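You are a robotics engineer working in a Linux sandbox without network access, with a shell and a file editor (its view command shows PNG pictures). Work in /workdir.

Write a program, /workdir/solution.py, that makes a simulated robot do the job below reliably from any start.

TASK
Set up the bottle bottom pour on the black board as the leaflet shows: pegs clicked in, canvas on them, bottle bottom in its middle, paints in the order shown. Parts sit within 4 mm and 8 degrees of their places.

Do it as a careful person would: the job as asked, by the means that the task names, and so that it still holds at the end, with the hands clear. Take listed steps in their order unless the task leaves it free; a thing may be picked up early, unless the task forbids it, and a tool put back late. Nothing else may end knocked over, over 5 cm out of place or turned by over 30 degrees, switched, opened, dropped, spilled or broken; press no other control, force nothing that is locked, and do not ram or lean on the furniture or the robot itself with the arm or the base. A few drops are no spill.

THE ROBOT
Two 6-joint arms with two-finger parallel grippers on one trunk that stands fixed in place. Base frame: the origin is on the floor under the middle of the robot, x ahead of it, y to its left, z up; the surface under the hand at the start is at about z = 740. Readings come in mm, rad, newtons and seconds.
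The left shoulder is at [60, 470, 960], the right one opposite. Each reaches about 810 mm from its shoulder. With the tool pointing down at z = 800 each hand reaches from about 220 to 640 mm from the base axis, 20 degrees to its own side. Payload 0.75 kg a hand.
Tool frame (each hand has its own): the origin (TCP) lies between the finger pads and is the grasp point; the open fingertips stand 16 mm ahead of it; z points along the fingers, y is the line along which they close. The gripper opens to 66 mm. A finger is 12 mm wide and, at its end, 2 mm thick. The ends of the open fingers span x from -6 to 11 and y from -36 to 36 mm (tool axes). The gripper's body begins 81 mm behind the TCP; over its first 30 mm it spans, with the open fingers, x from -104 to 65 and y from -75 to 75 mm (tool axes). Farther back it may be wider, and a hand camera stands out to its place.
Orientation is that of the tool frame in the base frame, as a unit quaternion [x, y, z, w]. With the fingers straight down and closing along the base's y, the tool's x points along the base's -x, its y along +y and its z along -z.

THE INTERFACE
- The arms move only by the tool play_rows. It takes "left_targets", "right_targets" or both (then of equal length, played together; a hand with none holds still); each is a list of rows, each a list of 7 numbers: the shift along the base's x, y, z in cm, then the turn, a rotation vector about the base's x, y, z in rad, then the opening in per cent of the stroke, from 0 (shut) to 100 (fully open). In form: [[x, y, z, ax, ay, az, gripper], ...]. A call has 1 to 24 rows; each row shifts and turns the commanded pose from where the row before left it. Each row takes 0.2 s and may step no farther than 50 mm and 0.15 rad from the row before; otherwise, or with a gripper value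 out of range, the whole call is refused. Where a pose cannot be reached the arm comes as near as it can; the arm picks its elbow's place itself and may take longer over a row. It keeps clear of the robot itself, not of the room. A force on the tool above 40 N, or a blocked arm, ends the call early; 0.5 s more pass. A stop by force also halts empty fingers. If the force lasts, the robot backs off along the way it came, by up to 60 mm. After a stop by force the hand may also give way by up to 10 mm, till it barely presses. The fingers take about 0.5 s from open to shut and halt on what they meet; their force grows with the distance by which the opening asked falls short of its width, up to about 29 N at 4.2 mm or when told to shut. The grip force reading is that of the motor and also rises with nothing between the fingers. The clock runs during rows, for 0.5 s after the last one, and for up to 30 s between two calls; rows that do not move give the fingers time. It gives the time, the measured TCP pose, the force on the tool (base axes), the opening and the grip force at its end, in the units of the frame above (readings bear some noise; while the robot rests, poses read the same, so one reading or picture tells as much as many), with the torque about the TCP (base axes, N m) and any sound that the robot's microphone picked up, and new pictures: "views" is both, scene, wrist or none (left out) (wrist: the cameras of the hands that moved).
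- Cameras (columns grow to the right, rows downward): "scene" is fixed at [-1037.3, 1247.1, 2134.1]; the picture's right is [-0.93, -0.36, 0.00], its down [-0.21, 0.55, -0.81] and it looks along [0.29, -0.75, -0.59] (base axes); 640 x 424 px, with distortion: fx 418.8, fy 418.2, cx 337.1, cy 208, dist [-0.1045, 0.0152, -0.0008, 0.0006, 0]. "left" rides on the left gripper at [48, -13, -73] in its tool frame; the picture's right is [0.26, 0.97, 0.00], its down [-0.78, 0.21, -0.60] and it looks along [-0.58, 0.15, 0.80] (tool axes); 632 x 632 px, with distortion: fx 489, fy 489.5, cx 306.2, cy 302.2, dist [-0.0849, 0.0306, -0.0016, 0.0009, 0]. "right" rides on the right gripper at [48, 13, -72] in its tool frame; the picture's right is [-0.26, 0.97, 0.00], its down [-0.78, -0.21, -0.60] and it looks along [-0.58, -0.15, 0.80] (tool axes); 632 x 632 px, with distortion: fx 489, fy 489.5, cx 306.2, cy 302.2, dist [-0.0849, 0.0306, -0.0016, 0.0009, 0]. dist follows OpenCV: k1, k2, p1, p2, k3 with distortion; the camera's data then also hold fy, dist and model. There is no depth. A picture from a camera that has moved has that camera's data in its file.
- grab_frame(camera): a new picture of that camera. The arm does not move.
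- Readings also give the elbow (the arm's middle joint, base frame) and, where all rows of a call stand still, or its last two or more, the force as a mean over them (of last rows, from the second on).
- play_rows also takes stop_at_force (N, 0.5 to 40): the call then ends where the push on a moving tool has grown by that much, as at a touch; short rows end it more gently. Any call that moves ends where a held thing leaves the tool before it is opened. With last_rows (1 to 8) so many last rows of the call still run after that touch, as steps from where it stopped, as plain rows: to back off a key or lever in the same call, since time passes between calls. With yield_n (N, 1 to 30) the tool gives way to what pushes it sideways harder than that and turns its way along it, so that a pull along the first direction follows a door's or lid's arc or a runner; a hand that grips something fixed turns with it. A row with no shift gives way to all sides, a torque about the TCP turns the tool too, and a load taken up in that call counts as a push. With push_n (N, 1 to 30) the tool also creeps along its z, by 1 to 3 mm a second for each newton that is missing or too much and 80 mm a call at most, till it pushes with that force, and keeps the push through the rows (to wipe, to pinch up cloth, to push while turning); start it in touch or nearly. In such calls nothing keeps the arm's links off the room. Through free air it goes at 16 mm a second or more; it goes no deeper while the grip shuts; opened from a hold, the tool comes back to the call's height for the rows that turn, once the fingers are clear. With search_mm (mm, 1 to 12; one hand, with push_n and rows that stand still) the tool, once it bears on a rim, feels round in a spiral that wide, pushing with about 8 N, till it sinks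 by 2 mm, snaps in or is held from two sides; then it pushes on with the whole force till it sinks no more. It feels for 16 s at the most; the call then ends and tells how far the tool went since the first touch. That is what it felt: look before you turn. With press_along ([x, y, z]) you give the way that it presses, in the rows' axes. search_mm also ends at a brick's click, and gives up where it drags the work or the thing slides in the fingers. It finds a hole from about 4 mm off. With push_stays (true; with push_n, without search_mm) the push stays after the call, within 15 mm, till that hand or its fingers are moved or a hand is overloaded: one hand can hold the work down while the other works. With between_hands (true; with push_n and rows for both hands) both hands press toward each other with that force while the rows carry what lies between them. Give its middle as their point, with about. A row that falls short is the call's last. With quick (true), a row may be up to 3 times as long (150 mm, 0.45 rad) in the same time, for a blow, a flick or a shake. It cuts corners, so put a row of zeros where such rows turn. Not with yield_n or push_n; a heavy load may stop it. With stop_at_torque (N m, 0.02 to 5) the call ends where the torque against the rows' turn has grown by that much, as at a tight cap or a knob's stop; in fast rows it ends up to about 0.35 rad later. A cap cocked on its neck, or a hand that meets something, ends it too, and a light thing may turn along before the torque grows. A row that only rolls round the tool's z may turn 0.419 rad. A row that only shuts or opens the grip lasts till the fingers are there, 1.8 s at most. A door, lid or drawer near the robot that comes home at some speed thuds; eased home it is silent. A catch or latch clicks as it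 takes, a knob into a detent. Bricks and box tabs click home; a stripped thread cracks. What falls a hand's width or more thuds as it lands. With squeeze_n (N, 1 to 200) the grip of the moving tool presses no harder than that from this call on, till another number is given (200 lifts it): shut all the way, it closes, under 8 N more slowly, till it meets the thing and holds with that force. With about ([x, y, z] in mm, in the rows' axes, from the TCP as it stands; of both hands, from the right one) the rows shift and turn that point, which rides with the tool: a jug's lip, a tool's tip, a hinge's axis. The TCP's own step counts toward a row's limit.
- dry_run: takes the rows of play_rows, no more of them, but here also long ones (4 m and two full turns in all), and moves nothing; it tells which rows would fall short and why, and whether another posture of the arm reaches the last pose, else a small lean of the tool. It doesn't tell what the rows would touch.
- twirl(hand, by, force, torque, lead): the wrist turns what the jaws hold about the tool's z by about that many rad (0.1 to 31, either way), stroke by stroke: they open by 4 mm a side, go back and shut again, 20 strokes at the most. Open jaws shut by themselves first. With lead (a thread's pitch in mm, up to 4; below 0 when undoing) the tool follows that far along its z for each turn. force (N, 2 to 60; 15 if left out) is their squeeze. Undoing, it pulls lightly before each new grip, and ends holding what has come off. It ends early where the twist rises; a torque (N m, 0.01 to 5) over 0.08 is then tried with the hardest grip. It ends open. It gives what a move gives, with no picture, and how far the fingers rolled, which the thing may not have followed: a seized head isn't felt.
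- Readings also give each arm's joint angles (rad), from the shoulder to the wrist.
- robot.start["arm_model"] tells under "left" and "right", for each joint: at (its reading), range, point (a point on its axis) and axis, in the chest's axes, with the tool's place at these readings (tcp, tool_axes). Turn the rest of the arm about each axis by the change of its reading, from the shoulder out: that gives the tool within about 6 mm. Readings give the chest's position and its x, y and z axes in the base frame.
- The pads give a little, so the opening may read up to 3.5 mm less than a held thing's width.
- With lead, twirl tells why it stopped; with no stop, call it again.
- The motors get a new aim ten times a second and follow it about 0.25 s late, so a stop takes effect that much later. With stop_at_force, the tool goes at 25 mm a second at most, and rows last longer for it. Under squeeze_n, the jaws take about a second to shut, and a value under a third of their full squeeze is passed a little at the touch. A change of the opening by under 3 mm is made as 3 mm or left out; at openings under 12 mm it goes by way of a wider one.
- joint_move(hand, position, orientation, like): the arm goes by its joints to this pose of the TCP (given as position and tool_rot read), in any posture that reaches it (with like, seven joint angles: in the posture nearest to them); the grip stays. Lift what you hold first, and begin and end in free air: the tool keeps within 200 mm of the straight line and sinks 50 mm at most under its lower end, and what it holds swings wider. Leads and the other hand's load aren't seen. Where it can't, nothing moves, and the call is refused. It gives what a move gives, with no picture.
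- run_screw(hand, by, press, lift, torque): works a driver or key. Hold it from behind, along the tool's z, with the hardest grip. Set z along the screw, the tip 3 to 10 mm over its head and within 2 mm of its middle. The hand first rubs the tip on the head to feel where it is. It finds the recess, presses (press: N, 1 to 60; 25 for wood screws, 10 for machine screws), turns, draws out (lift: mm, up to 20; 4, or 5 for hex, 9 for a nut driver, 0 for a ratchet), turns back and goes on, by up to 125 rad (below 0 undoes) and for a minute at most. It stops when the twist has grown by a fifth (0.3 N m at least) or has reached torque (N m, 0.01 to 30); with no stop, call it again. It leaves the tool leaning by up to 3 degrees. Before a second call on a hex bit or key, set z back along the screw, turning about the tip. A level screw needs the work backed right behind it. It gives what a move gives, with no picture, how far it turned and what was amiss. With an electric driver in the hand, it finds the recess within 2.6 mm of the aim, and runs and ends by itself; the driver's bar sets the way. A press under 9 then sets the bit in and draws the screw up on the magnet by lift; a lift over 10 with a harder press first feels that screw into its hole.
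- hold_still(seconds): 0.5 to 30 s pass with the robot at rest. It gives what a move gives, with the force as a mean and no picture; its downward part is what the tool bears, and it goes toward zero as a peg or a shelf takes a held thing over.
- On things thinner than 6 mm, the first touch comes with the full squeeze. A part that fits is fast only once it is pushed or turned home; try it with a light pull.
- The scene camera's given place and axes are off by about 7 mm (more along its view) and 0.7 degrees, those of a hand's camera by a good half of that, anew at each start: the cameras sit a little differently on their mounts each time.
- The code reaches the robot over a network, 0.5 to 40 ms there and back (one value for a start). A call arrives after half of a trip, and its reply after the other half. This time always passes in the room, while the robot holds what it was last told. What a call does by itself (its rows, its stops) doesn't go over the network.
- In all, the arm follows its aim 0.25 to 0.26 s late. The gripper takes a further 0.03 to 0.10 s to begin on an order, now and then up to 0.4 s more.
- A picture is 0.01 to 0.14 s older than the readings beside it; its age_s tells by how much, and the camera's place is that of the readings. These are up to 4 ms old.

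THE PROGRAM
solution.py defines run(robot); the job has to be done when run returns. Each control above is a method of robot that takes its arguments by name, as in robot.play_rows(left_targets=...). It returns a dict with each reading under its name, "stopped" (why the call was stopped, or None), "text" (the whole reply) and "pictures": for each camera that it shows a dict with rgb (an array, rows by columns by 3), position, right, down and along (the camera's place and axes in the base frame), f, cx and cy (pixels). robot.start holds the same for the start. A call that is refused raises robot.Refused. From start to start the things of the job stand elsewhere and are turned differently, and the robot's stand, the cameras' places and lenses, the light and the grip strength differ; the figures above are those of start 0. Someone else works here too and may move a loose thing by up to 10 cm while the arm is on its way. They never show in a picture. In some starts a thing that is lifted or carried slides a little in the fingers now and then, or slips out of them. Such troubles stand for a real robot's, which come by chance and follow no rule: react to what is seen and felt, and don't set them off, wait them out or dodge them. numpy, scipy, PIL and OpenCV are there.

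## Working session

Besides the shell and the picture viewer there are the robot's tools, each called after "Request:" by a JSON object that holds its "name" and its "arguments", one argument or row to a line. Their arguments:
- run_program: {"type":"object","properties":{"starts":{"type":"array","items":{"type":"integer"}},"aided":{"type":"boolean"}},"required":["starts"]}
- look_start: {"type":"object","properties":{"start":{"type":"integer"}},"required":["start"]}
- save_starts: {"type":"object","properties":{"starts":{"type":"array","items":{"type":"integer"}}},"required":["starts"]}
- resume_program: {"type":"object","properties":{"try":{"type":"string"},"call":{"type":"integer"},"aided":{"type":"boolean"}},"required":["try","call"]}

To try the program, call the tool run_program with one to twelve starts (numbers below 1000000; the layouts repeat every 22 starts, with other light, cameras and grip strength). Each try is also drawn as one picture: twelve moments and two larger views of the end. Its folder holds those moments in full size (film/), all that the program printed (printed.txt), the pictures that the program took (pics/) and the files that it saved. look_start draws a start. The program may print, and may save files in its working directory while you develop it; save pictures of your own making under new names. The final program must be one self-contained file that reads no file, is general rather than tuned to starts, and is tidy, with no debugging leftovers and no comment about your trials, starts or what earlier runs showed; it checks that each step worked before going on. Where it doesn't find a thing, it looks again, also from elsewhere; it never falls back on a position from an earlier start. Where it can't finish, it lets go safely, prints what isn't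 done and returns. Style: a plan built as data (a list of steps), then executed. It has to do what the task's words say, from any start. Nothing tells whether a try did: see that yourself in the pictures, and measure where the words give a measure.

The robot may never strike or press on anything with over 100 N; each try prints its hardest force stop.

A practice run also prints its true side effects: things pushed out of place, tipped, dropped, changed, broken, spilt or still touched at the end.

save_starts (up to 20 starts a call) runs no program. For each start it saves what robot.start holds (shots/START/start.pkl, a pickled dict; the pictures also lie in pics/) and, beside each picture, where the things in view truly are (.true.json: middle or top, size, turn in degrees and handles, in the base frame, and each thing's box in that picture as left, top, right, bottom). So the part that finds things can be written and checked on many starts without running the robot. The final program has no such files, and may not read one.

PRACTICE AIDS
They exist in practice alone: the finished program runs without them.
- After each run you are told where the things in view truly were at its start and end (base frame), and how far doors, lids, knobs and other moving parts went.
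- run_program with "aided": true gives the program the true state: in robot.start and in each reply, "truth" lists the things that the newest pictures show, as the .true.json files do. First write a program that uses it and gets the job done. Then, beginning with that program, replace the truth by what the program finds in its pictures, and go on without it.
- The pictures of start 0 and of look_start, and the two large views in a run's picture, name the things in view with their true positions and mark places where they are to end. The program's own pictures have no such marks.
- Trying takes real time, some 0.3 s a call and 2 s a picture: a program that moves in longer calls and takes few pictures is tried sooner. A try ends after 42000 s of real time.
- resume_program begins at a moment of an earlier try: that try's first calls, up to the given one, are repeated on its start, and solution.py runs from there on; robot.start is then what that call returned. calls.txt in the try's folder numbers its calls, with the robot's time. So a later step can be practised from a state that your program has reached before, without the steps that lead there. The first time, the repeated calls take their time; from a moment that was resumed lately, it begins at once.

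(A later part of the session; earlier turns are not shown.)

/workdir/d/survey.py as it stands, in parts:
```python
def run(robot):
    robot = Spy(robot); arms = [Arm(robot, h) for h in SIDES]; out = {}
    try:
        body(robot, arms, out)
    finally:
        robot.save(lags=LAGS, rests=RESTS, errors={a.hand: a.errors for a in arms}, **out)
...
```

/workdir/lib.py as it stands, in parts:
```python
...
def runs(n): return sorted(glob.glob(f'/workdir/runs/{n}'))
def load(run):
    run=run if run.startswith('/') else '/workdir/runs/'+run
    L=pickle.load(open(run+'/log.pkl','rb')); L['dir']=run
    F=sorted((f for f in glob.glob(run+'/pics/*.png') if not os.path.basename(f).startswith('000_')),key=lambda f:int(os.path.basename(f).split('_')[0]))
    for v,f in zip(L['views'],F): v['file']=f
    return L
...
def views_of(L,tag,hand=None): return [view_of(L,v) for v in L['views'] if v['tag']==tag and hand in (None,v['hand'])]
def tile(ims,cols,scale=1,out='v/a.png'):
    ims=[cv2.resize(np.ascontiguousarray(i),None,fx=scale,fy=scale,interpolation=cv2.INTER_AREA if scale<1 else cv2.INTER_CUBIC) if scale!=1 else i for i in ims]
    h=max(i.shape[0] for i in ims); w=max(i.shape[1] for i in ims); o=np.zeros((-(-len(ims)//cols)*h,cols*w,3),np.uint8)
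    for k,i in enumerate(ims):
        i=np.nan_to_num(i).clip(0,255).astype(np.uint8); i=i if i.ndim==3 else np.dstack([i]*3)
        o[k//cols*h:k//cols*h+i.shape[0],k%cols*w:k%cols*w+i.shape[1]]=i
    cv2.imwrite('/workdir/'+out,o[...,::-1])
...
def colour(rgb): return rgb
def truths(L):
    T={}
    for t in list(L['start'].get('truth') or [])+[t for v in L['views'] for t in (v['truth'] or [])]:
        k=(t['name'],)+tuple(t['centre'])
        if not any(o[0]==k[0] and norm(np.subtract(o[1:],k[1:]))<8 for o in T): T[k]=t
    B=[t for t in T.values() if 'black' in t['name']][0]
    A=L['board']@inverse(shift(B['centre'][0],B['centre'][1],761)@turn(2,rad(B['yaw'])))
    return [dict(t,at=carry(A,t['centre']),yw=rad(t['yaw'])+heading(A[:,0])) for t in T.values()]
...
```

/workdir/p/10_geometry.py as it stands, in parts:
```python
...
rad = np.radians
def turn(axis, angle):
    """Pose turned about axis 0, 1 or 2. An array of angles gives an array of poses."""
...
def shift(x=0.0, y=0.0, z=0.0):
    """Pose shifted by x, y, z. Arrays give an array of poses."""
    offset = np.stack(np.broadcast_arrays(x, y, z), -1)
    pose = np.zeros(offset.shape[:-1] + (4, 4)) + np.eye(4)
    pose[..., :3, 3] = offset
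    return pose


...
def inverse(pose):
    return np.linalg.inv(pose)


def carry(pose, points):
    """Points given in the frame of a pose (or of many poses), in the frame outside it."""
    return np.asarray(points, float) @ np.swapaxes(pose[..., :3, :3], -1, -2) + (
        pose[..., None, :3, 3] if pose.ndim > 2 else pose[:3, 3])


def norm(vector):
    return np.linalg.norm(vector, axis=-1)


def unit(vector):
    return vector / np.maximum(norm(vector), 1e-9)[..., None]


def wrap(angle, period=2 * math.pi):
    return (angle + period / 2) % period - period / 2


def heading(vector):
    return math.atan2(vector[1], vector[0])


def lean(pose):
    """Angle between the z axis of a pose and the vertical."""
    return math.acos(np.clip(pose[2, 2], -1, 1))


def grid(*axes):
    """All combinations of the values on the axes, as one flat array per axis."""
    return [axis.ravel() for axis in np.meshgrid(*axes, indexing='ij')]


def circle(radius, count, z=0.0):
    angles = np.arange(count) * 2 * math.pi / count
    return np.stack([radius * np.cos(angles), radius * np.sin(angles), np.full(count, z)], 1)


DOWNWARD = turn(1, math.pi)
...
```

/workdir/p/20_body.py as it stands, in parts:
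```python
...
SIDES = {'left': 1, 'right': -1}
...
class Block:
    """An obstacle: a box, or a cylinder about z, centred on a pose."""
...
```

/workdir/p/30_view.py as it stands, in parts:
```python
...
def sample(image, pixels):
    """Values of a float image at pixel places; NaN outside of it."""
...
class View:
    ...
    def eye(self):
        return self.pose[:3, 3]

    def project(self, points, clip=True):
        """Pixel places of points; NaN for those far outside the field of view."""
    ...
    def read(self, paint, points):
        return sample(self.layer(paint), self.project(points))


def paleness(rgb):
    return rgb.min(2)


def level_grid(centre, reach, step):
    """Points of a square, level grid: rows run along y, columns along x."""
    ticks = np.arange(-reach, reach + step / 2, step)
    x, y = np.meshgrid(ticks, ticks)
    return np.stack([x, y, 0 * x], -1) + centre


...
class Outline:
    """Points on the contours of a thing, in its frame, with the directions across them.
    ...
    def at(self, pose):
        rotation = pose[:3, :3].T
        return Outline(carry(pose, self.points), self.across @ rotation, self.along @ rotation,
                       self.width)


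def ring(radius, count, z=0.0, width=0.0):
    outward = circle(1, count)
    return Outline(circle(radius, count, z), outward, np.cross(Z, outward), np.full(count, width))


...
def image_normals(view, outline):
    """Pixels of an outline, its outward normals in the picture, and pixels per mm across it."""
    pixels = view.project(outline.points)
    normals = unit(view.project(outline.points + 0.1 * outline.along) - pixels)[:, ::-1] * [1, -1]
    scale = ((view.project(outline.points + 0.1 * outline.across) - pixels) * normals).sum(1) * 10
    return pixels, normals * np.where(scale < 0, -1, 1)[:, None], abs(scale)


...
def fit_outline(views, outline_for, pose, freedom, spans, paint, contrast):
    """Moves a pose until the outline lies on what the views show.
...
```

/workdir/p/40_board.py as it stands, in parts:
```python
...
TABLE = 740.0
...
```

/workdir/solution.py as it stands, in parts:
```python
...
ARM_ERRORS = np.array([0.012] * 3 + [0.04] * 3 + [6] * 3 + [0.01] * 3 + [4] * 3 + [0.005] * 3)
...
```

View /workdir/v/a.png

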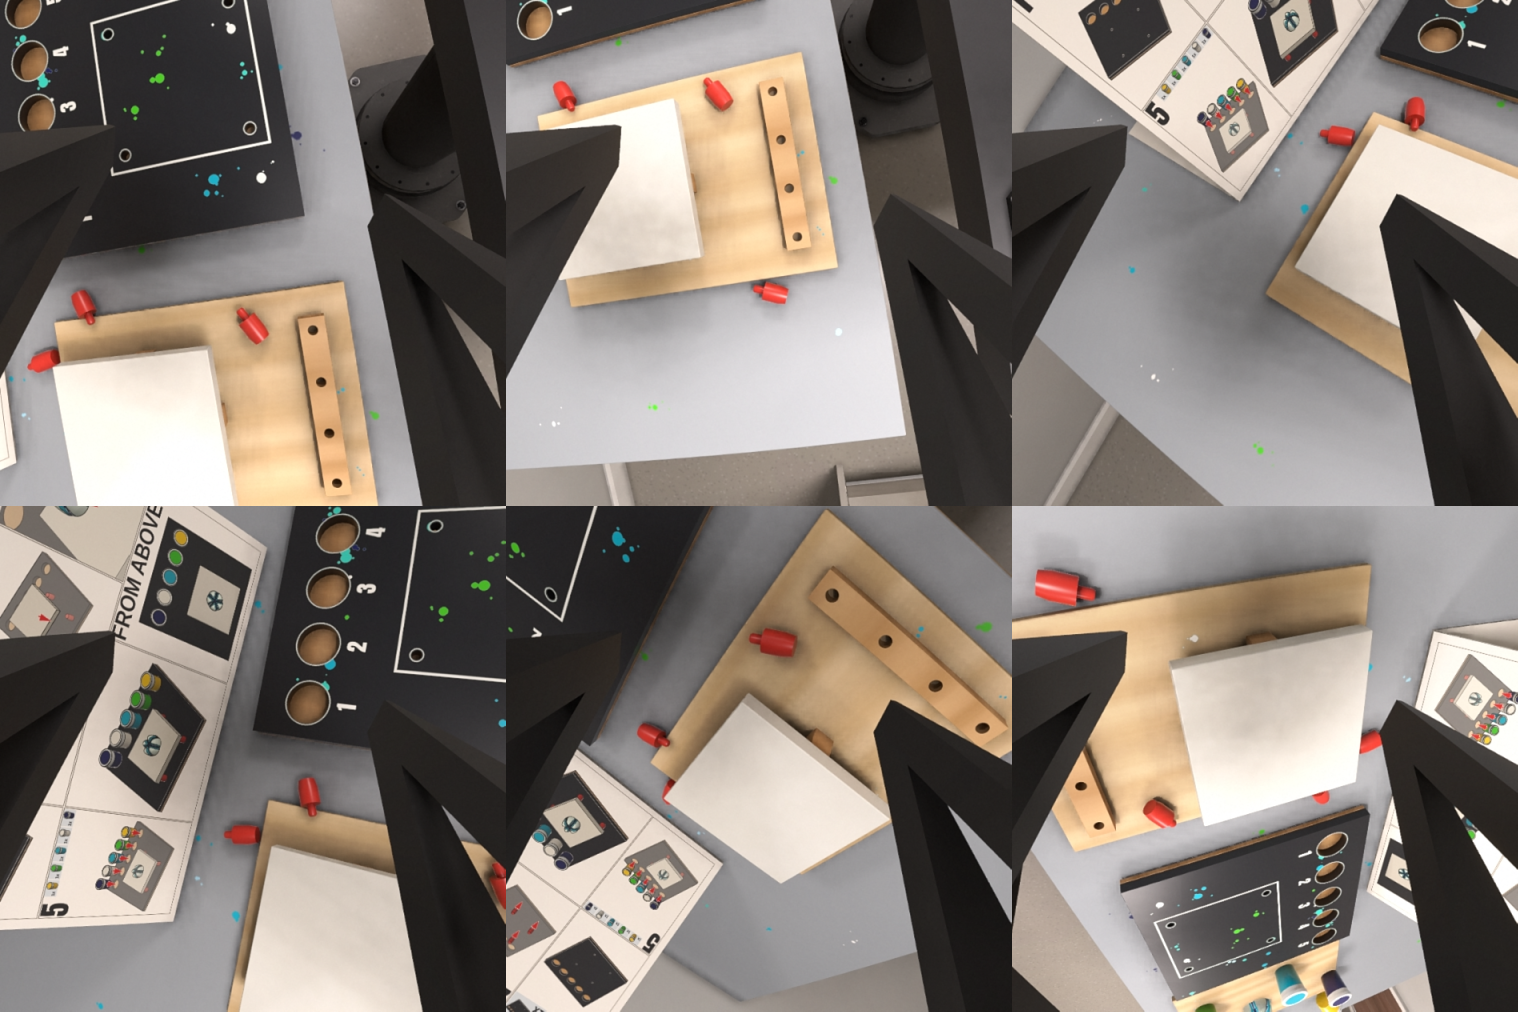

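View /workdir/v/b.png

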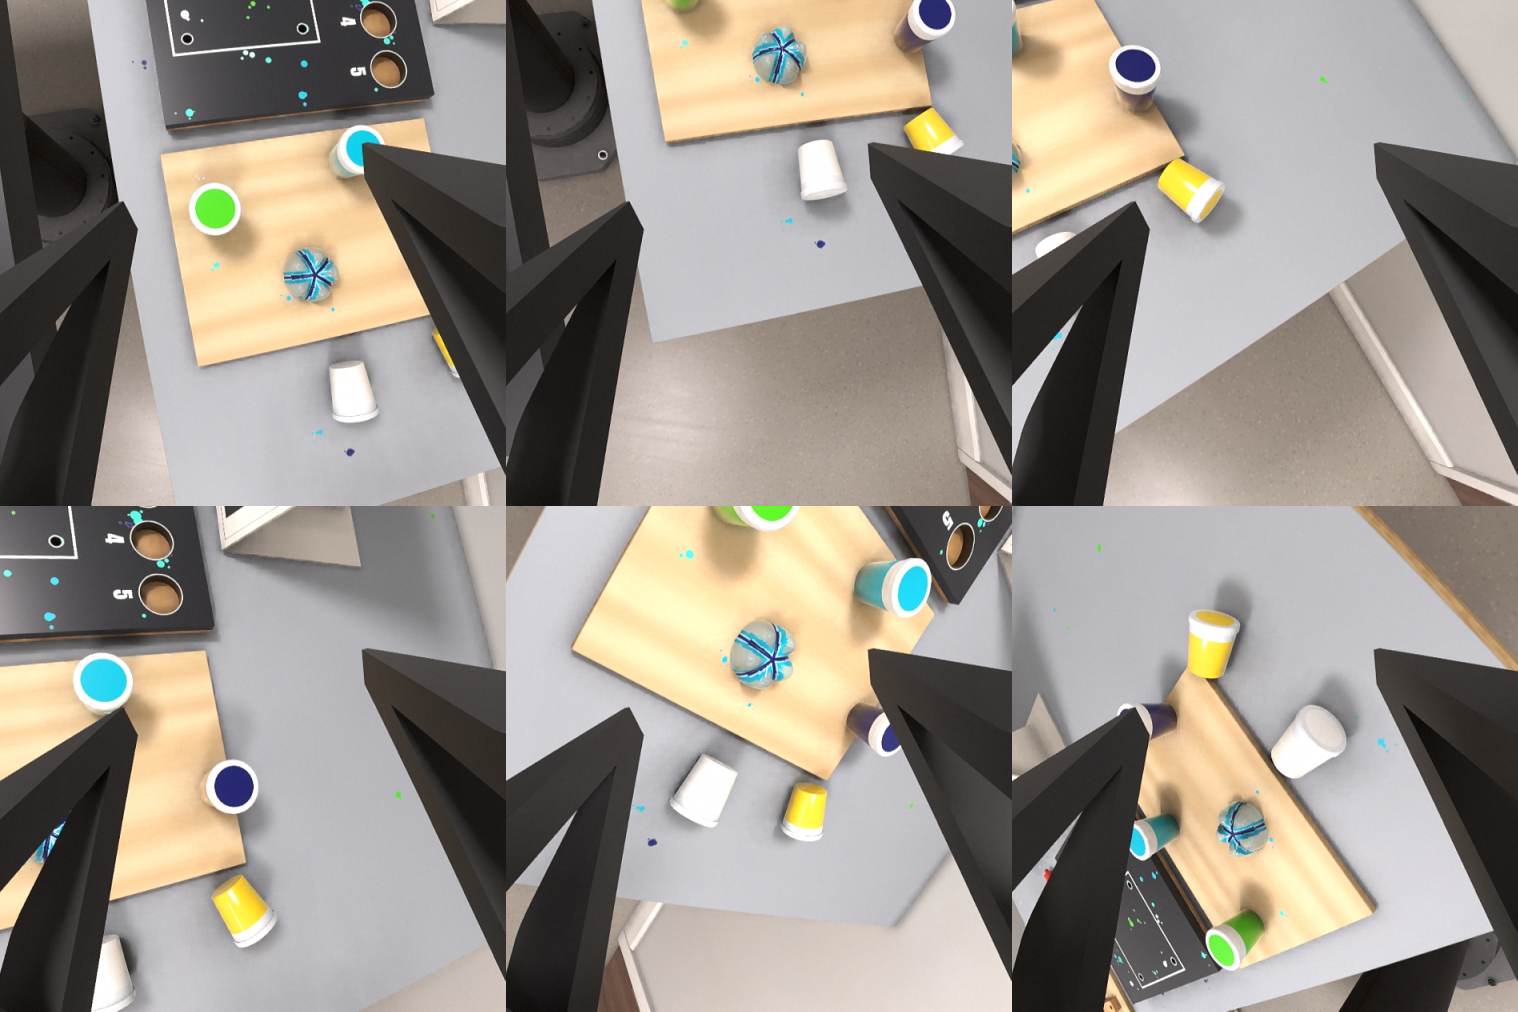

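```bash
cd /workdir && cat > p/42_shapes.py <<'E'
# ------------------------------------------------------------------------------ shapes

class Lathe:
    """A shape turned about z, given by the z and the radius of its profile's corners."""

    def __init__(self, profile, spacing, disc=0.0):
        self.profile = np.array(profile, float)
        self.spacing, self.disc = spacing, disc
        self.bottom, self.top = self.profile[[0, -1], 0]
        self.radius = self.profile[:, 1].max()

    def radius_at(self, z):
        return np.interp(z, *self.profile.T, left=-1, right=-1)

    def block(self, pose):
        return Block(pose, (self.radius, self.radius, self.top), round=True)

    def balls(self):
        """Small balls on the surface: x, y, z and radius."""
        levels = np.union1d(self.profile[:, 0], np.linspace(self.bottom, self.top, 5))
        points = np.vstack([circle(self.radius_at(z), 12, z) for z in levels])
        return np.c_[points, np.zeros(len(points))]

    def outline(self, eye):
        """The silhouette as seen from the eye, and the disc on top where it shows."""
        corners = np.vstack([(self.bottom, 0), self.profile, (self.top, 0)])
        slopes = np.diff(corners, axis=0)
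        parts = [ring(self.disc, 24, self.top)] if self.disc and eye[2] > self.top + 40 else []
        for (z, radius), before, after in zip(self.profile, slopes, slopes[1:]):
            rim = ring(radius, math.ceil(2 * math.pi * radius / self.spacing), z)
            faces = [unit(rise * rim.across - flare * Z) for rise, flare in (before, after)]
            facing = [((eye - rim.points) * face).sum(1) > 0 for face in faces]
            rim.across = unit(faces[0] + faces[1])
            parts.append(rim[facing[0] != facing[1]])
            rise, flare = after
            cosine = (radius + flare * (eye[2] - z) / max(rise, 1e-6)) / max(norm(eye[:2]), 1e-6)
            count = int(rise / self.spacing)
            for sign in (1, -1) if count and abs(cosine) < 1 else ():
                outward = turn(2, heading(eye) + sign * math.acos(cosine))[:3, 0]
                along = rise * Z + flare * outward
                points = z * Z + radius * outward + np.outer(np.arange(count) + 0.5, along) / count
                parts.append(Outline(points, np.tile(outward, (count, 1)),
                                     np.tile(unit(along), (count, 1)), np.zeros(count)))
        outline = sum(parts[1:], parts[0])
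        rays = outline.points + 0.6 * outline.across + np.multiply.outer(
            np.linspace(-1, 1, 31) * 2 * self.top, unit(eye - outline.points))
        covered = (norm(rays[..., :2]) < self.radius_at(rays[..., 2])).any(0)
        return outline[~covered | (outline.points[:, 2] == self.top) & (outline.across[:, 2] == 0)]


class Slab:
    """A box, given by half its size."""

    def __init__(self, half, spacing):
        self.half = np.array(half, float)
        self.bottom, self.top = -self.half[2], self.half[2]
        edges = []
        for k, a, b in itertools.product(range(3), (1, -1), (1, -1)):
            along, first, second = np.roll(np.eye(3), -k, 0) * [[1], [a], [b]]
            count = int(2 * half[k] / spacing)
            steps = ((np.arange(count) + 0.5) / max(count, 1) * 2 - 1)[:, None]
            edges.append((Outline((first + second + steps * along) * self.half,
                                  np.tile(unit(first + second), (count, 1)),
                                  np.tile(along, (count, 1)), np.zeros(count)),
                          np.tile([first, second], (count, 1, 1))))
        self.edges = sum((edge for edge, _ in edges[1:]), edges[0][0])
        self.faces = np.concatenate([faces for _, faces in edges])

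    def block(self, pose):
        return Block(pose, self.half)

    def balls(self):
        return np.c_[self.edges.points, np.zeros(len(self.faces))]

    def outline(self, eye):
        facing = ((eye - self.edges.points)[:, None] * self.faces).sum(2) > 0
        return self.edges[facing[:, 0] != facing[:, 1]]


PEG = Lathe([(-17.5, 3.2), (-16.5, 4), (-6.501, 4), (-6.5, 9.5), (11.5, 9.5), (17.5, 7.5)], 2.5)
POT = Lathe([(-26, 17.5), (19.999, 22), (20, 23.5), (26, 23.5)], 5, disc=18)
CANVAS = Slab((75, 75, 8.5), 8)
TRAY = Slab((150, 110, 4.5), 15)


# ------------------------------------------------------------------------------ colours

def tint(strong, weak):
    """A layer that tells how far some colour channels outshine the others, from 0 to 255."""
    def paint(rgb):
        high, low = rgb[..., strong], rgb[..., weak]
        return 255 * (high.min(-1) - low.max(-1)) / (high.max(-1) + 10)
    return paint


def colours(rgb):
    return rgb


def whiteness(rgb):
    """How much paler each spot is than its surroundings."""
    pale = np.log(paleness(rgb) + 10)
    around = cv2.medianBlur(cv2.resize(paleness(rgb), None, fx=0.125, fy=0.125).astype(np.uint8), 25)
    return 400 * (pale - np.log(cv2.resize(around, pale.shape[::-1]) + 10.0))


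redness, woodenness = tint([0], [1, 2]), tint([0], [2])
# Each paint with the layer that shows it and the value above which it does.
PAINTS = {'navy': (tint([2], [0, 1]), 35), 'white': (whiteness, 30), 'green': (tint([1], [0, 2]), 40),
          'turquoise': (tint([1, 2], [0]), 50), 'yellow': (tint([0, 1], [2]), 115)}


# ------------------------------------------------------------------------------ seeking

def vote(views, paint, threshold, points):
    """For each point, the share of the views in which a layer lies above the threshold there."""
    values = np.array([view.read(paint, points) for view in views])
    return (values > threshold).sum(0) / (np.isfinite(values).sum(0) + 1)


def spots(views, paint, threshold, centre, reach, size, count):
    """Places on a level where the views agree on a patch of a layer, the best first."""
    step = size / 4
    points = level_grid(centre, reach, step)
    votes = cv2.GaussianBlur(vote(views, paint, threshold, points), (0, 0), 2)
    peaks = (votes == cv2.dilate(votes, np.ones((7, 7)))) & (votes > 0.17)
    return points[peaks][np.argsort(-votes[peaks])][:count]


def seek_outline(views, outline_for, poses, offsets, paint, blur, contrast):
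    """Tries each pose at all offsets. Returns the best place for each, the best of them first."""
    results = []
    for pose in poses:
        scores = np.zeros(len(offsets))
        for view in views:
            outline = outline_for(carry(inverse(pose), view.eye)).at(pose)
            _, normals, _ = image_normals(view, outline)
            steps = normals * (blur * view.lens[0, 0] / norm(outline.points - view.eye))[:, None]
            pixels = view.project(outline.points + offsets[:, None])
            change = (sample(view.layer(paint), pixels - steps)
                      - sample(view.layer(paint), pixels + steps))
            response = np.clip(norm(change) if change.ndim == 3 else change, 0, 3 * contrast)
            scores += np.nansum(response - contrast, 1) / max(len(steps), 1)
        results.append((scores.max(), shift(*offsets[scores.argmax()]) @ pose))
    return [pose for _, pose in sorted(results, key=lambda result: -result[0])]


def offsets_within(reach, step, heights=(0,)):
    ticks = np.arange(-reach, reach + step / 2, step)
    return np.stack(grid(ticks, ticks, heights), 1)


def showing(views, point, count=5):
    """The views that have a point in sight, the nearest first."""
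    views = [view for view in views if np.isfinite(view.read(paleness, np.array([point]))[0])]
    return sorted(views, key=lambda view: norm(view.eye - point))[:count]


def best_fit(fits):
    return max(fits, key=lambda fit: fit.hits - 0.4 * fit.in_sight)


def lying(point, tilt, count):
    return shift(*point) @ turn(2, np.arange(count) * 2 * math.pi / count) @ turn(1, tilt)


def fit_peg(views, pose, spans=(4, 2.5, 1.5, 1)):
    return fit_outline(views, PEG.outline, pose, [5, 5, 5, 0.3, 0.3, 0.3], spans, redness, 25)


def fit_pot(views, pose, spans=(4, 3, 2, 1.5)):
    return fit_outline(views, POT.outline, pose, [5, 5, 5, 0.15, 0.15, 0.15], spans, colours, 14)


def find_pegs(views, centre, reach):
    """Fits of all the pegs that the views show within reach of a place."""
    fits = []
    for spot in spots(views, redness, 90, [*centre[:2], TABLE + 18], reach, 12, 7):
        near = showing(views, spot)
        poses = [*lying(spot, rad(95), 12), shift(*spot), shift(*spot) @ DOWNWARD]
        poses = seek_outline(near, PEG.outline, poses, offsets_within(9, 3, (-8, 0, 8)), redness,
                             2.5, 25)
        fit = best_fit(fit_peg(near, pose) for pose in poses[:3])
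        if fit.share > 0.45 and fit.hits > 30 and all(
                norm(fit.pose[:3, 3] - other.pose[:3, 3]) > 12 for other in fits):
            fits.append(fit)
    return fits


def paint_share(views, pose, paint):
    """How much of the paint in a pot at this pose shows the given colour."""
    layer, threshold = PAINTS[paint]
    spine = [(0, 0, z) for z in (-20, -10, 0)] if lean(pose) > 1 else circle(9, 5, POT.top)
    return vote(views, layer, threshold, carry(pose, spine)).mean()


def find_pot(views, paint, centre, reach):
    """Fit of the pot with this paint, standing or lying, or None."""
    fits = []
    for level, upright in ((TABLE + 61, True), (TABLE + 22, False)):
        for spot in spots(views, *PAINTS[paint], [*centre[:2], level], reach, 20, 4):
            near = showing(views, spot)
            poses = [shift(*spot - POT.top * Z)] if upright else lying(spot, rad(83), 16)
            heights = (-9, 0, 6) if upright else (-1, 8)
            poses = seek_outline(near, POT.outline, poses, offsets_within(12, 4, heights), colours,
                                 3, 14)
            fits += [fit for fit in (fit_pot(near, pose) for pose in poses[:3])
                     if fit.share > 0.55 and fit.hits > 50 and paint_share(near, fit.pose, paint) > 0.4]
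    return best_fit(fits) if fits else None
E
cat > t1.py <<'E'
from lib import *
import multiprocessing as mp
def tpose(t): return shift(*t['at'])@turn(2,t['yw'])@turn(1,rad(t['tilt']))
def one(run):
    L=load(run); V=views_of(L,'survey'); T=truths(L); t0=time.time(); o=run[-2:]+' '
    if not V: return o
    F=find_pegs(V,[480,0],700); o+='%.1fs n%d '%(time.time()-t0,len(F))
    for t in T:
        if t['name']=='red peg':
            f=min(F,key=lambda f:norm(f.pose[:3,3]-t['at'])); z=f.pose[:3,2]
            o+='| d%.1f z%+.1f t%d/%d y%d s%.2f'%(norm(f.pose[:2,3]-t['at'][:2]),f.pose[2,3]-t['at'][2],np.degrees(lean(f.pose)),t['tilt'],np.degrees(wrap(heading(z)-t['yw'])),f.share)
    return o
with mp.Pool(2) as P:
    for o in P.map(one,runs('01[012]_*')): print(o)
E
OMP_NUM_THREADS=1 python t1.py
```

```text
multiprocessing.pool.RemoteTraceback: 
"""
Traceback (most recent call last):
  File "/workdir/t1.py", line 5, in one
    L=load(run); V=views_of(L,'survey'); T=truths(L); t0=time.time(); o=run[-2:]+' '
                                           ~~~~~~^^^
  File "/workdir/lib.py", line 36, in truths
    A=L['board']@inverse(shift(B['centre'][0],B['centre'][1],761)@turn(2,rad(B['yaw'])))
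      ~^^^^^^^^^
KeyError: 'board'
"""

The above exception was the direct cause of the following exception:

Traceback (most recent call last):
  File "/workdir/t1.py", line 14, in <module>
    for o in P.map(one,runs('01[012]_*')): print(o)
             ~~~~~^^^^^^^^^^^^^^^^^^^^^^^
KeyError: 'board'
```

```bash
cd /workdir && ls p && cat >> lib.py <<'E'
def surveys(): return [r for r in runs('01[012]_*') if not r.endswith('start40')]
def tpose(t): return shift(*t['at'])@turn(2,t['yw'])@turn(1,rad(t['tilt']))
def pmap(f,items):
    import multiprocessing as mp
    with mp.Pool(2) as P: return P.map(f,items,1)
E
cat > t1.py <<'E'
from lib import *
def one(run):
    L=load(run); V=views_of(L,'survey'); T=truths(L); t0=time.time(); o=run[-2:]+' '
    F=find_pegs(V,[480,0],700); o+='%.1fs n%d '%(time.time()-t0,len(F))
    for t in T:
        if t['name']=='red peg':
            f=min(F,key=lambda f:norm(f.pose[:3,3]-t['at'])); z=f.pose[:3,2]
            o+='| d%.1f z%+.1f t%d/%d y%d s%.2f'%(norm(f.pose[:2,3]-t['at'][:2]),f.pose[2,3]-t['at'][2],np.degrees(lean(f.pose)),t['tilt'],np.degrees(wrap(heading(z)-t['yw'])),f.share)
    return o
for o in pmap(one,surveys()): print(o)
E
OMP_NUM_THREADS=1 python t1.py 2>&1 | tail -30
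```

```text
10_geometry.py
20_body.py
30_view.py
40_board.py
42_shapes.py
50_arm.py
60_calibrate.py
t0 1.2s n4 | d3.5 z+0.2 t88/90 y-68 s0.99| d3.2 z+0.3 t90/90 y89 s0.65| d3.2 z+1.2 t90/90 y-89 s0.95| d3.8 z+0.8 t87/90 y-61 s0.95
23 1.3s n4 | d5.4 z-0.1 t89/90 y89 s0.96| d4.4 z-0.1 t90/90 y89 s0.93| d5.2 z-0.0 t88/90 y89 s0.92| d6.7 z+0.1 t89/90 y-91 s0.94
24 1.1s n4 | d1.7 z-0.6 t89/90 y-90 s0.80| d0.4 z-1.4 t88/90 y-89 s0.84| d0.8 z-1.3 t89/90 y89 s0.96| d0.4 z-0.3 t89/90 y90 s0.93
25 1.0s n4 | d0.8 z-0.0 t88/90 y90 s0.94| d0.9 z-0.5 t89/90 y66 s0.99| d1.8 z+0.8 t87/90 y-90 s0.67| d0.1 z-1.1 t89/90 y91 s0.86
26 1.1s n4 | d1.0 z+1.7 t88/90 y90 s0.76| d1.5 z+1.4 t89/90 y-90 s1.00| d1.8 z+1.7 t89/90 y-89 s0.92| d1.4 z+1.4 t89/90 y-90 s0.93
27 1.1s n4 | d3.6 z+1.3 t91/90 y90 s0.93| d2.8 z+1.7 t90/90 y88 s0.87| d2.9 z+0.4 t88/90 y89 s0.95| d3.1 z+1.3 t91/90 y88 s0.87
28 1.0s n4 | d4.4 z+1.4 t89/90 y-89 s0.93| d3.0 z+1.5 t100/100 y87 s0.79| d3.7 z+1.0 t89/90 y-90 s0.93| d2.9 z-0.4 t114/118 y27 s0.92
29 1.2s n4 | d1.8 z+0.6 t118/118 y-29 s0.94| d2.3 z+1.4 t91/90 y89 s0.94| d1.8 z+1.0 t88/90 y89 s0.83| d1.9 z+0.2 t92/90 y88 s0.84
30 1.1s n4 | d0.2 z+1.0 t90/90 y-90 s0.86| d0.8 z+1.3 t89/90 y-90 s0.89| d1.0 z+2.1 t178/180 y-122 s0.81| d1.2 z-0.8 t88/90 y90 s0.76
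31 1.0s n4 | d3.2 z-1.9 t89/90 y89 s0.99| d2.4 z+0.1 t179/180 y-139 s0.96| d3.7 z-0.2 t89/90 y-65 s0.98| d3.2 z+0.4 t91/90 y89 s0.96
32 1.0s n4 | d2.4 z+0.9 t89/90 y76 s0.89| d2.5 z+0.2 t90/90 y-89 s0.90| d2.8 z+1.7 t90/90 y47 s0.84| d2.8 z+1.1 t90/90 y64 s0.55
33 0.8s n4 | d3.2 z-7.4 t90/90 y90 s0.54| d4.2 z-2.4 t88/90 y89 s0.45| d4.2 z+1.2 t91/90 y-90 s0.54| d5.2 z+3.5 t89/90 y-90 s0.66
34 1.0s n4 | d2.3 z-0.2 t89/90 y-89 s0.98| d2.7 z-0.6 t89/90 y90 s0.99| d2.9 z+2.1 t83/90 y-88 s0.70| d2.6 z+0.4 t88/90 y90 s1.00
35 1.0s n4 | d2.3 z-1.7 t89/90 y-90 s0.82| d2.2 z-1.2 t89/90 y89 s0.96| d2.4 z-1.0 t89/90 y89 s0.71| d3.0 z-0.4 t90/90 y89 s0.85
36 1.0s n4 | d2.5 z-1.1 t101/101 y54 s0.95| d2.5 z-0.7 t89/90 y89 s0.96| d4.0 z+0.3 t90/90 y88 s0.80| d3.1 z-1.2 t88/90 y-90 s0.84
37 1.1s n4 | d4.1 z-0.1 t89/90 y89 s0.78| d5.7 z+0.1 t88/90 y-91 s1.00| d4.8 z+0.5 t88/90 y89 s0.87| d2.8 z+2.6 t97/90 y86 s0.60
38 1.0s n4 | d0.8 z+1.8 t90/90 y-90 s0.95| d0.6 z+3.4 t90/90 y90 s0.78| d0.4 z+2.3 t91/90 y89 s0.74| d1.8 z+0.1 t87/90 y90 s0.62
39 1.0s n4 | d0.4 z+1.0 t101/102 y-52 s0.98| d9.7 z+18.5 t154/90 y86 s1.00| d1.5 z+1.9 t91/90 y-91 s0.91| d1.4 z+1.4 t90/90 y90 s0.92
41 1.1s n4 | d2.6 z+0.3 t89/90 y-62 s0.97| d3.5 z+0.0 t89/90 y-45 s0.97| d3.4 z+0.1 t90/90 y89 s0.90| d3.1 z-0.9 t89/90 y-90 s0.98
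42 1.1s n4 | d1.1 z-0.8 t89/90 y90 s0.91| d1.6 z+0.6 t87/90 y89 s0.88| d1.0 z-0.8 t88/90 y-89 s0.89| d1.5 z+0.3 t89/90 y80 s0.99
43 1.0s n4 | d2.0 z+10.0 t89/90 y91 s0.67| d2.6 z+4.2 t90/90 y89 s0.56| d3.8 z+5.7 t92/90 y90 s0.67| d2.6 z+5.3 t91/90 y90 s0.57
```

```bash
cd /workdir && cat > t2.py <<'E'
from lib import *
def one(run):
    L=load(run); V=views_of(L,'survey'); T=truths(L); t0=time.time(); o=''
    for p in PAINTS:
        t=[t for t in T if t['name'].startswith(p)][0]; f=find_pot(V,p,[480,0],700)
        o+='|%s '%p[0]+('NONE t%d'%t['tilt'] if f is None else 'd%.1f z%+.1f t%d/%d s%.2f'%(norm(f.pose[:2,3]-t['at'][:2]),f.pose[2,3]-t['at'][2],np.degrees(lean(f.pose)),t['tilt'],f.share))
    return run[-2:]+' %.0fs '%(time.time()-t0)+o
for o in pmap(one,surveys()): print(o)
E
OMP_NUM_THREADS=1 python t2.py 2>&1 | tail -30; cat calchk.py calx.py; cat runs/012_start43/printed.txt | head -5;  cat runs/011_start33/printed.txt | head -5
```

```text
t0 4s |n d1.1 z-0.9 t83/83 s0.90|w d2.0 z-0.7 t0/0 s0.89|g d2.0 z-0.7 t0/0 s0.91|t d1.4 z-0.5 t0/0 s0.93|y d1.7 z-0.7 t0/0 s0.95
23 4s |n d2.2 z-0.5 t0/0 s0.75|w d3.0 z-0.1 t1/0 s0.59|g d3.2 z-2.2 t1/0 s0.82|t d4.2 z-2.7 t2/0 s0.82|y d3.8 z+0.7 t1/0 s0.71
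24 4s |n d3.9 z-0.5 t0/0 s0.76|w NONE t0|g d3.4 z-1.1 t0/0 s0.86|t d2.9 z+0.9 t0/0 s0.73|y d3.9 z-1.1 t82/83 s0.88
25 4s |n d3.7 z-0.7 t83/83 s0.86|w d4.5 z-0.9 t0/0 s0.77|g d3.7 z-0.7 t0/0 s0.92|t d4.4 z-0.8 t0/0 s0.84|y d5.0 z-0.9 t0/0 s0.94
26 4s |n d1.5 z+0.7 t83/83 s0.84|w d2.0 z-0.3 t0/0 s0.63|g d1.1 z+0.1 t82/83 s0.89|t d1.8 z+0.3 t83/85 s0.93|y d2.4 z+0.1 t0/0 s0.81
27 4s |n d3.2 z-0.0 t1/0 s0.89|w d3.5 z-0.3 t0/0 s0.76|g d2.3 z-0.8 t0/0 s0.92|t d4.0 z-0.0 t0/0 s0.91|y d3.9 z+0.0 t0/0 s0.92
28 4s |n d297.0 z+13.3 t0/83 s0.88|w d2.1 z-1.7 t0/0 s0.86|g d1.6 z-1.3 t0/0 s0.91|t d1.7 z-0.7 t0/0 s0.88|y d1.6 z-1.1 t83/83 s0.92
29 4s |n d3.3 z-0.5 t83/83 s0.88|w d3.4 z-0.7 t0/0 s0.57|g d3.5 z+0.4 t2/0 s0.67|t d4.0 z-1.8 t82/83 s0.81|y d4.6 z-0.7 t83/83 s0.77
30 4s |n d92.0 z+14.5 t0/83 s0.89|w d2.7 z+0.2 t0/0 s0.58|g d2.4 z+4.3 t2/0 s0.77|t d4.0 z-0.5 t0/0 s0.89|y d3.9 z-0.9 t0/0 s0.84
31 4s |n d3.0 z-2.4 t83/83 s0.90|w d2.5 z-1.0 t83/83 s0.75|g d2.0 z+0.1 t1/0 s0.83|t d2.4 z-0.3 t0/0 s0.81|y d2.6 z-1.3 t0/0 s0.75
32 4s |n d2.2 z-1.0 t0/0 s0.82|w NONE t0|g d1.5 z-0.2 t0/0 s0.68|t d2.6 z-1.2 t83/83 s0.89|y d2.0 z-0.4 t0/0 s0.91
33 3s |n d7.1 z-0.9 t85/83 s0.65|w NONE t0|g NONE t0|t d5.2 z-0.3 t1/0 s0.65|y d6.4 z-1.3 t0/0 s0.56
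34 4s |n d6.3 z+2.0 t1/0 s0.60|w d6.1 z+0.9 t0/0 s0.61|g d6.6 z-1.0 t1/0 s0.66|t NONE t0|y d7.3 z+3.4 t82/83 s0.60
35 4s |n d2.3 z-0.4 t0/0 s0.90|w d2.4 z-1.3 t0/0 s0.67|g d2.5 z-0.9 t0/0 s0.85|t d2.9 z-0.1 t82/83 s0.95|y d2.2 z-0.6 t0/0 s0.95
36 4s |n d1.3 z-0.5 t0/0 s0.88|w d0.6 z-0.8 t82/83 s0.89|g d1.0 z-0.8 t0/0 s0.96|t d0.4 z-0.3 t0/0 s0.93|y d0.6 z-0.9 t82/83 s0.92
37 4s |n d188.4 z-0.1 t1/0 s0.86|w d0.4 z-0.1 t0/0 s0.81|g d0.4 z+0.5 t0/0 s0.85|t d0.9 z-0.1 t1/0 s0.86|y d0.2 z+0.2 t1/0 s0.86
38 4s |n d3.1 z-0.3 t0/0 s0.88|w d4.3 z-0.5 t0/0 s0.86|g d4.3 z-0.1 t0/0 s0.91|t d5.8 z+0.3 t0/0 s0.93|y d4.5 z-0.8 t80/83 s0.91
39 4s |n d6.2 z-0.5 t0/0 s0.89|w d4.7 z-0.9 t0/0 s0.67|g d5.3 z-0.3 t0/0 s0.89|t d7.0 z-0.5 t2/0 s0.95|y d15.6 z-1.8 t87/83 s0.61
41 4s |n d2.1 z-0.3 t0/0 s0.89|w d2.7 z-0.7 t81/83 s0.89|g d2.8 z+0.1 t0/0 s0.91|t d2.8 z-0.3 t82/83 s0.87|y d2.4 z-0.5 t0/0 s0.93
42 4s |n d2.0 z+0.7 t0/0 s0.86|w d3.0 z-0.8 t0/0 s0.69|g d2.9 z+0.2 t0/0 s0.88|t d3.3 z-0.5 t82/83 s0.89|y d3.0 z+0.0 t86/86 s0.90
43 4s |n d3.8 z+0.2 t83/83 s0.93|w d2.9 z-1.3 t0/0 s0.59|g d4.2 z-0.5 t1/0 s0.91|t d6.0 z-0.1 t83/83 s0.90|y d4.3 z-0.5 t0/0 s0.89
from lib import *
for run in sys.argv[1:]:
    L=load(run); arms={h:fake_arm(h,L['errors'][h].copy()) for h in SIDES}; S=[]; info=[]
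    for v in L['views']:
        if v['tag']!='cal': continue
        w=view_of(L,v); a=arms[v['hand']]; a.q=v['q']; f=board_as_seen(w,L['board'],0); S.append(sighting(a,w,f))
        m=v['meta']; cam=make_pose(np.array([m['right'],m['down'],m['along']]).T,m['position']); d=difference(cam,a.read_pose(v['q'])@nominal_mount(v['hand']))
        info.append((v['hand'][0],v['q'],d,m['age_s'],f.hits,difference(f.pose,L['board'])))
    b,m=calibrate(list(arms.values()),S,L['board']); print(run)
    for i,mm in zip(info,m): print(i[0],'miss %5.1f'%(mm*1e3),'q',i[1],'camdiff',i[2][:3].round(1),(i[2][3:]*1e3).round(0),i[4],'board',i[5][:3].round(1),(i[5][3:]*1e3).round(0))
from lib import *
def grav(q):
    F=joint_frames(q); ms=[(0.8,F[2][:3,3]*0.7,1),(0.7,carry(F[2],[0,0,150]),2),(0.8,carry(F[5],[-10,0,80]),5)]
    return np.array([sum(np.cross((c-F[j][:3,3])/1000,[0,0,-9.81*m])@F[j][:3,JOINT_AXES[j]] for m,c,k in ms if k>=j) for j in range(6)])
def data(run):
    f=f'runs/{run}/sight.pkl'
    if os.path.exists(f): return pickle.load(open(f,'rb'))
    L=load(run); out=[]
    for v in L['views']:
        if v['tag']!='cal': continue
        w=view_of(L,v); a=fake_arm(v['hand'],L['errors'][v['hand']]); a.q=v['q']; ft=board_as_seen(w,L['board'],0); s=sighting(a,w,ft)
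        lg=[l for l in L.get('rests',L['lags']) if l[0]==v['hand'] and np.allclose(l[-1],v['q'])][0]
        out.append(dict(h=v['hand'],q=v['q'],pts=s[2],rays=s[3],dq=lg[4]-lg[1],age=v['meta']['age_s'],g=grav(v['q']),aim=lg[3]))
    out=(out,L['board'],L['errors']); pickle.dump(out,open(f,'wb')); return out
feats={'none':lambda s:np.zeros(6),'sag':lambda s:s['g']/np.array([1,3,2,.5,.5,.1]),'gsign':lambda s:np.tanh(s['g']*np.array([1,8,8,20,20,50])),'dir':lambda s:np.tanh(s['dq']*100),'vel':lambda s:s['dq'],'agevel':lambda s:s['dq']*s['age']*10,'gain':lambda s:s['q']-[0,.5,1.3,0,.5,0],'sin':lambda s:np.sin(s['q']),'cos':lambda s:np.cos(s['q']),'sin2':lambda s:np.sin(2*s['q']),'cos2':lambda s:np.cos(2*s['q'])}
def fitit(S,board,e0,names):
    Fs=np.array([[feats[n](s) for n in names] for s in S]); Q=np.array([s['q'] for s in S]); P=np.array([s['pts'] for s in S]); R=np.array([s['rays'] for s in S]); a=fake_arm(S[0]['h'],e0)
    def ms(x):
        a.errors=x[:18]*ARM_ERRORS; q=Q+(Fs*x[18:].reshape(-1,6)*0.005).sum(1); T=inverse(a.tool_at(q)@a.mount)@board
        return unit(P@T[:,:3,:3].transpose(0,2,1)+T[:,None,:3,3])-R
    x=least_squares(lambda x:np.r_[ms(x).ravel()/0.0015,x],np.r_[e0/ARM_ERRORS,np.zeros(6*len(names))],loss='soft_l1',f_scale=1).x
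    global LAST; LAST=x[:18]*ARM_ERRORS
    return norm(ms(x)).mean(1)*1e3,x[18:]*5
if __name__=='__main__':
  for run in sys.argv[1:]:
    S,board,E=data(run)
    for h in SIDES:
        o=[]
        for n in feats:
            m,x=fitit([s for s in S if s['h']==h and s['q'][2]>0.45],board,E[h],[n]); o.append((np.median(m),n,m.max(),x))
        print(run,h[0],' '.join('%s %.1f'%(n,a) for a,n,b,x in o)); b=min(o,key=lambda t:t[0]); print('     best',b[1],'max %.1f'%b[2],b[3])
miss 16.32 4.4
miss 16.31 2.63
first (217, 0.9954128440366973, array([409.93,  55.45, 760.59]), -1.5622690580563419) 3.206836700439453
[205, 195, 244, 287, 258, 288, 222, 247, 252, 260, 287, 288] miss 6.73 3.93 1.193843126296997
[287, 287, 260, 248, 182, 258, 288, 280, 256, 221, 282, 286] miss 13.32 4.49 2.986630439758301
time 175.1 calls 146 {'joint_move': 1.42, 'grab_frame': 1.45}
```

```bash
cd /workdir && python calchk.py 012_start43 | cut -c1-170; python calx.py 012_start43 012_start34 011_start33 012_start37| cut -c1-200
```

```text
012_start43
l miss   1.1 q [-0.71  0.14  1.52 -0.6   0.78 -1.88] camdiff [0.9 0.5 0. ] [2. 0. 1.] 259 board [0.  0.4 1. ] [ 2. 14.  0.]
l miss   3.8 q [-1.    0.52  1.32 -0.09  0.52 -2.53] camdiff [0.9 0.7 0.2] [ 2. -0.  1.] 207 board [ 0.2  0.6 -2.5] [8. 8. 2.]
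l miss   2.3 q [-1.31  0.9   0.49  0.15  1.46 -1.71] camdiff [0.8 0.3 0.3] [0. 1. 1.] 239 board [ 1.4  0.2 -1. ] [ 20. -14.   4.]
l miss   3.7 q [-1.25  0.92  0.41  0.79  1.56  2.05] camdiff [0.7 0.5 0.2] [1. 1. 1.] 283 board [ 1.5 -0.6 -1.2] [  5. -11.  -4.]
l miss  16.8 q [-0.61  1.07  0.36 -0.91  1.79 -0.69] camdiff [1.1 0.5 0.3] [1. 2. 2.] 270 board [ 1.6 -5.1  0.7] [ -8.  15. -10.]
l miss   3.5 q [-0.4   0.67  1.31 -1.2   1.53 -0.31] camdiff [ 1.   0.7 -0. ] [2. 1. 2.] 257 board [-0.6  0.7  0.4] [-11.  13.   1.]
l miss   4.1 q [-0.69  0.17  2.17 -1.88  0.77  0.01] camdiff [0.6 0.7 0.1] [2. 0. 1.] 263 board [ 1.3 -0.   1. ] [ 2. 10.  3.]
l miss   2.6 q [-0.85  0.22  1.71  0.15  0.3   2.64] camdiff [1.1 0.6 0.1] [1. 1. 0.] 262 board [ 0.7  0.5 -0.6] [-2.  8.  0.]
l miss   3.9 q [-0.85  0.35  1.88  1.77  0.09  0.58] camdiff [ 0.7  0.7 -0.1] [ 2.  1. -1.] 283 board [ 0.8 -1.1  0.1] [-9.  3. -1.]
l miss   2.8 q [-1.55  0.5   1.73  1.57  1.23  1.09] camdiff [0.7 0.7 0.2] [1. 1. 0.] 252 board [-1.4  0.3  0.8] [ 10. -16.  -1.]
l miss   6.0 q [-0.39  0.59  1.53  1.77 -1.39  2.7 ] camdiff [0.9 0.8 0.3] [ 1. -0.  1.] 230 board [-0.9  1.7 -0.6] [-9. 15. -0.]
l miss   4.3 q [-1.56  0.58  1.53 -1.77 -1.39 -2.18] camdiff [0.6 0.5 0.1] [ 0.  1. -0.] 205 board [-1.   0.8 -0.2] [ 11. -20.   0.]
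l miss   1.5 q [-1.17  0.14  2.28 -0.78 -0.73 -2.74] camdiff [0.8 0.6 0. ] [1. 1. 1.] 219 board [-0.2 -0.6  0.1] [ 6. -3. -1.]
r miss   1.2 q [0.54 0.23 1.93 1.16 0.86 0.45] camdiff [-0.5 -0.8 -0.6] [ 1.  2. -0.] 261 board [0.3 0.2 0. ] [ 0. -3.  1.]
r miss   0.6 q [ 1.31  0.42  1.76  1.88 -0.69  0.55] camdiff [-0.7 -0.6 -0.5] [1. 1. 1.] 253 board [-0.2 -0.1 -0.1] [-0. -1. -0.]
r miss   0.8 q [ 1.53  0.86  1.05  1.85 -1.73  1.57] camdiff [-0.7 -0.4 -0.5] [ 1. -0.  1.] 282 board [-0.2  0.1 -0.2] [-0.  1. -0.]
r miss   0.5 q [ 1.22 -0.07  2.49  1.28 -0.86  2.72] camdiff [-0.5 -0.6 -0.8] [1. 1. 1.] 265 board [0.1 0.1 0.1] [1. 1. 0.]
r miss   0.5 q [ 1.29  0.36  1.49 -0.4   0.88  2.3 ] camdiff [-0.8 -0.4 -0.5] [ 1. -0.  1.] 244 board [ 0.1 -0.2 -0.1] [-0. -1.  0.]
r miss   0.6 q [ 1.48  0.44  1.62 -1.28  1.03 -2.29] camdiff [-0.7 -0.6 -0.8] [1. 1. 1.] 261 board [ 0.1 -0.   0.2] [ 0. -1. -0.]
r miss   0.8 q [ 0.82  0.38  1.82 -0.31  0.17 -2.81] camdiff [-0.6 -0.6 -0.2] [1. 0. 1.] 180 board [-0.1 -0.1 -0.2] [-1. -2. -1.]
r miss   0.2 q [ 0.12  0.31  2.06 -1.62 -1.33 -2.72] camdiff [-0.6 -0.6 -0.3] [1. 1. 0.] 249 board [-0.1 -0.1  0. ] [-0. -1. -0.]
r miss   0.6 q [ 1.22 -0.07  2.49 -1.85  0.87 -0.43] camdiff [-0.7 -0.8 -0.8] [2. 1. 0.] 278 board [-0.2 -0.  -0.2] [-0.  1.  1.]
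r miss   1.1 q [ 1.39  0.88  0.73 -1.09  1.84 -1.57] camdiff [-0.9 -0.4 -0.7] [1. 1. 1.] 266 board [0.3 0.1 0.5] [-0.  0.  0.]
r miss   0.7 q [ 0.46  0.59  1.01  0.1   1.44 -2.  ] camdiff [-0.5 -0.4 -0.6] [2. 0. 0.] 239 board [ 0.1 -0.3  0.1] [-0.  1.  1.]
r miss   1.0 q [0.59 0.92 0.56 0.65 1.54 1.86] camdiff [-0.2 -0.6 -0.2] [1. 0. 0.] 226 board [-0.2  0.3  0.2] [-0. -2.  0.]
012_start43 l none 1.8 sag 1.7 gsign 1.7 dir 1.6 vel 1.6 agevel 1.5 gain 1.8 sin 1.4 cos 1.4 sin2 1.8 cos2 1.7
     best cos max 5.2 [ 1.84 -4.04 -4.36 -2.7  -2.03 -0.29]
012_start43 r none 0.7 sag 0.6 gsign 0.7 dir 0.7 vel 0.6 agevel 0.6 gain 0.5 sin 0.5 cos 0.6 sin2 0.6 cos2 0.7
     best gain max 1.0 [ 0.79  0.45  1.2  -0.27  0.71 -0.11]
012_start34 l none 0.5 sag 0.4 gsign 0.4 dir 0.5 vel 0.4 agevel 0.4 gain 0.4 sin 0.4 cos 0.4 sin2 0.4 cos2 0.4
     best gain max 0.8 [-0.61 -0.49 -0.97 -0.17 -0.4  -0.01]
012_start34 r none 1.0 sag 0.7 gsign 0.9 dir 0.6 vel 0.5 agevel 0.5 gain 0.5 sin 0.6 cos 0.7 sin2 0.8 cos2 0.8
     best vel max 1.3 [-0.26  3.49  0.76 -0.98 -2.73 -0.09]
011_start33 l none 3.9 sag 3.3 gsign 3.9 dir 2.2 vel 1.3 agevel 1.2 gain 3.0 sin 2.5 cos 3.2 sin2 3.6 cos2 3.0
     best agevel max 3.4 [-7.79 -8.03 -6.74 -9.42 -7.56 -2.82]
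011_start33 r none 3.8 sag 4.6 gsign 3.5 dir 2.6 vel 1.3 agevel 1.3 gain 2.5 sin 2.2 cos 2.4 sin2 2.7 cos2 2.4
     best agevel max 3.1 [-9.31 -7.58 -8.4  -9.99 -7.6  -3.64]
012_start37 l none 0.5 sag 0.5 gsign 0.6 dir 0.5 vel 0.4 agevel 0.5 gain 0.4 sin 0.4 cos 0.5 sin2 0.5 cos2 0.6
     best gain max 0.6 [ 0.7  -0.12  0.86 -0.28  0.48 -0.3 ]
012_start37 r none 0.7 sag 0.9 gsign 1.0 dir 0.7 vel 0.8 agevel 0.8 gain 0.7 sin 0.7 cos 0.8 sin2 1.0 cos2 0.8
     best none max 6.9 [0. 0. 0. 0. 0. 0.]
```

```bash
cd /workdir && cat > t3.py <<'E'
from lib import *
L=load('012_start43')
for i,(n,k,r,t,tag) in enumerate(L['log']):
    if r.get('stopped'): print(i,n,r['stopped'],r['text'][:300], r['left_position'], r['left_force'])
for v in L['views'][:16]:
    print(v['call'],v['hand'],[(t['centre'],t['yaw']) for t in v['truth'] if 'black' in t['name']], L['log'][v['call']-1][2]['left_force'], v['meta']['age_s'])
for h in SIDES: print(h,L['errors'][h]/ARM_ERRORS)
for run in surveys():
    L=load(run); print(run[-2:],*[(L['errors'][h]/ARM_ERRORS).round(1) for h in SIDES])
E
python t3.py | cut -c1-260 | sed 's/  */ /g'
```

```text
25 play_rows stopped in row 2 (left hand): the force on the tool passed its limit at 40 N (the readings are from after the stop); the commanded pose is now the measured one time: 31.8
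left_position: [432.4, 20.2, 968.7]
left_tool_rot: [0.044, 0.9, -0.324, -0.289]
left_force: [-2.6, 0.9, 0.1]
left_mean force: [-33.18, 22.02, 2.45]
left_wrist_torque: [0.04, 0.06, -0.1]
left_finger_gap: 66.0
left_grip_force: 0.1
left_joint angles: [0.613, 1.072, 0.0, 0.36, 0.911, 1.787, 0 [432.4, 20.2, 968.7] [-2.6, 0.9, 0.1]Traceback (most recent call last):
  File "/workdir/t3.py", line 6, in <module>
    print(v['call'],v['hand'],[(t['centre'],t['yaw']) for t in v['truth'] if 'black' in t['name']], L['log'][v['call']-1][2]['left_force'], v['meta']['age_s'])
                                                                                                    ~~~~~~~~~~~~~~~~~~~~~~~~^^^^^^^^^^^^^^
KeyError: 'left_force'
```

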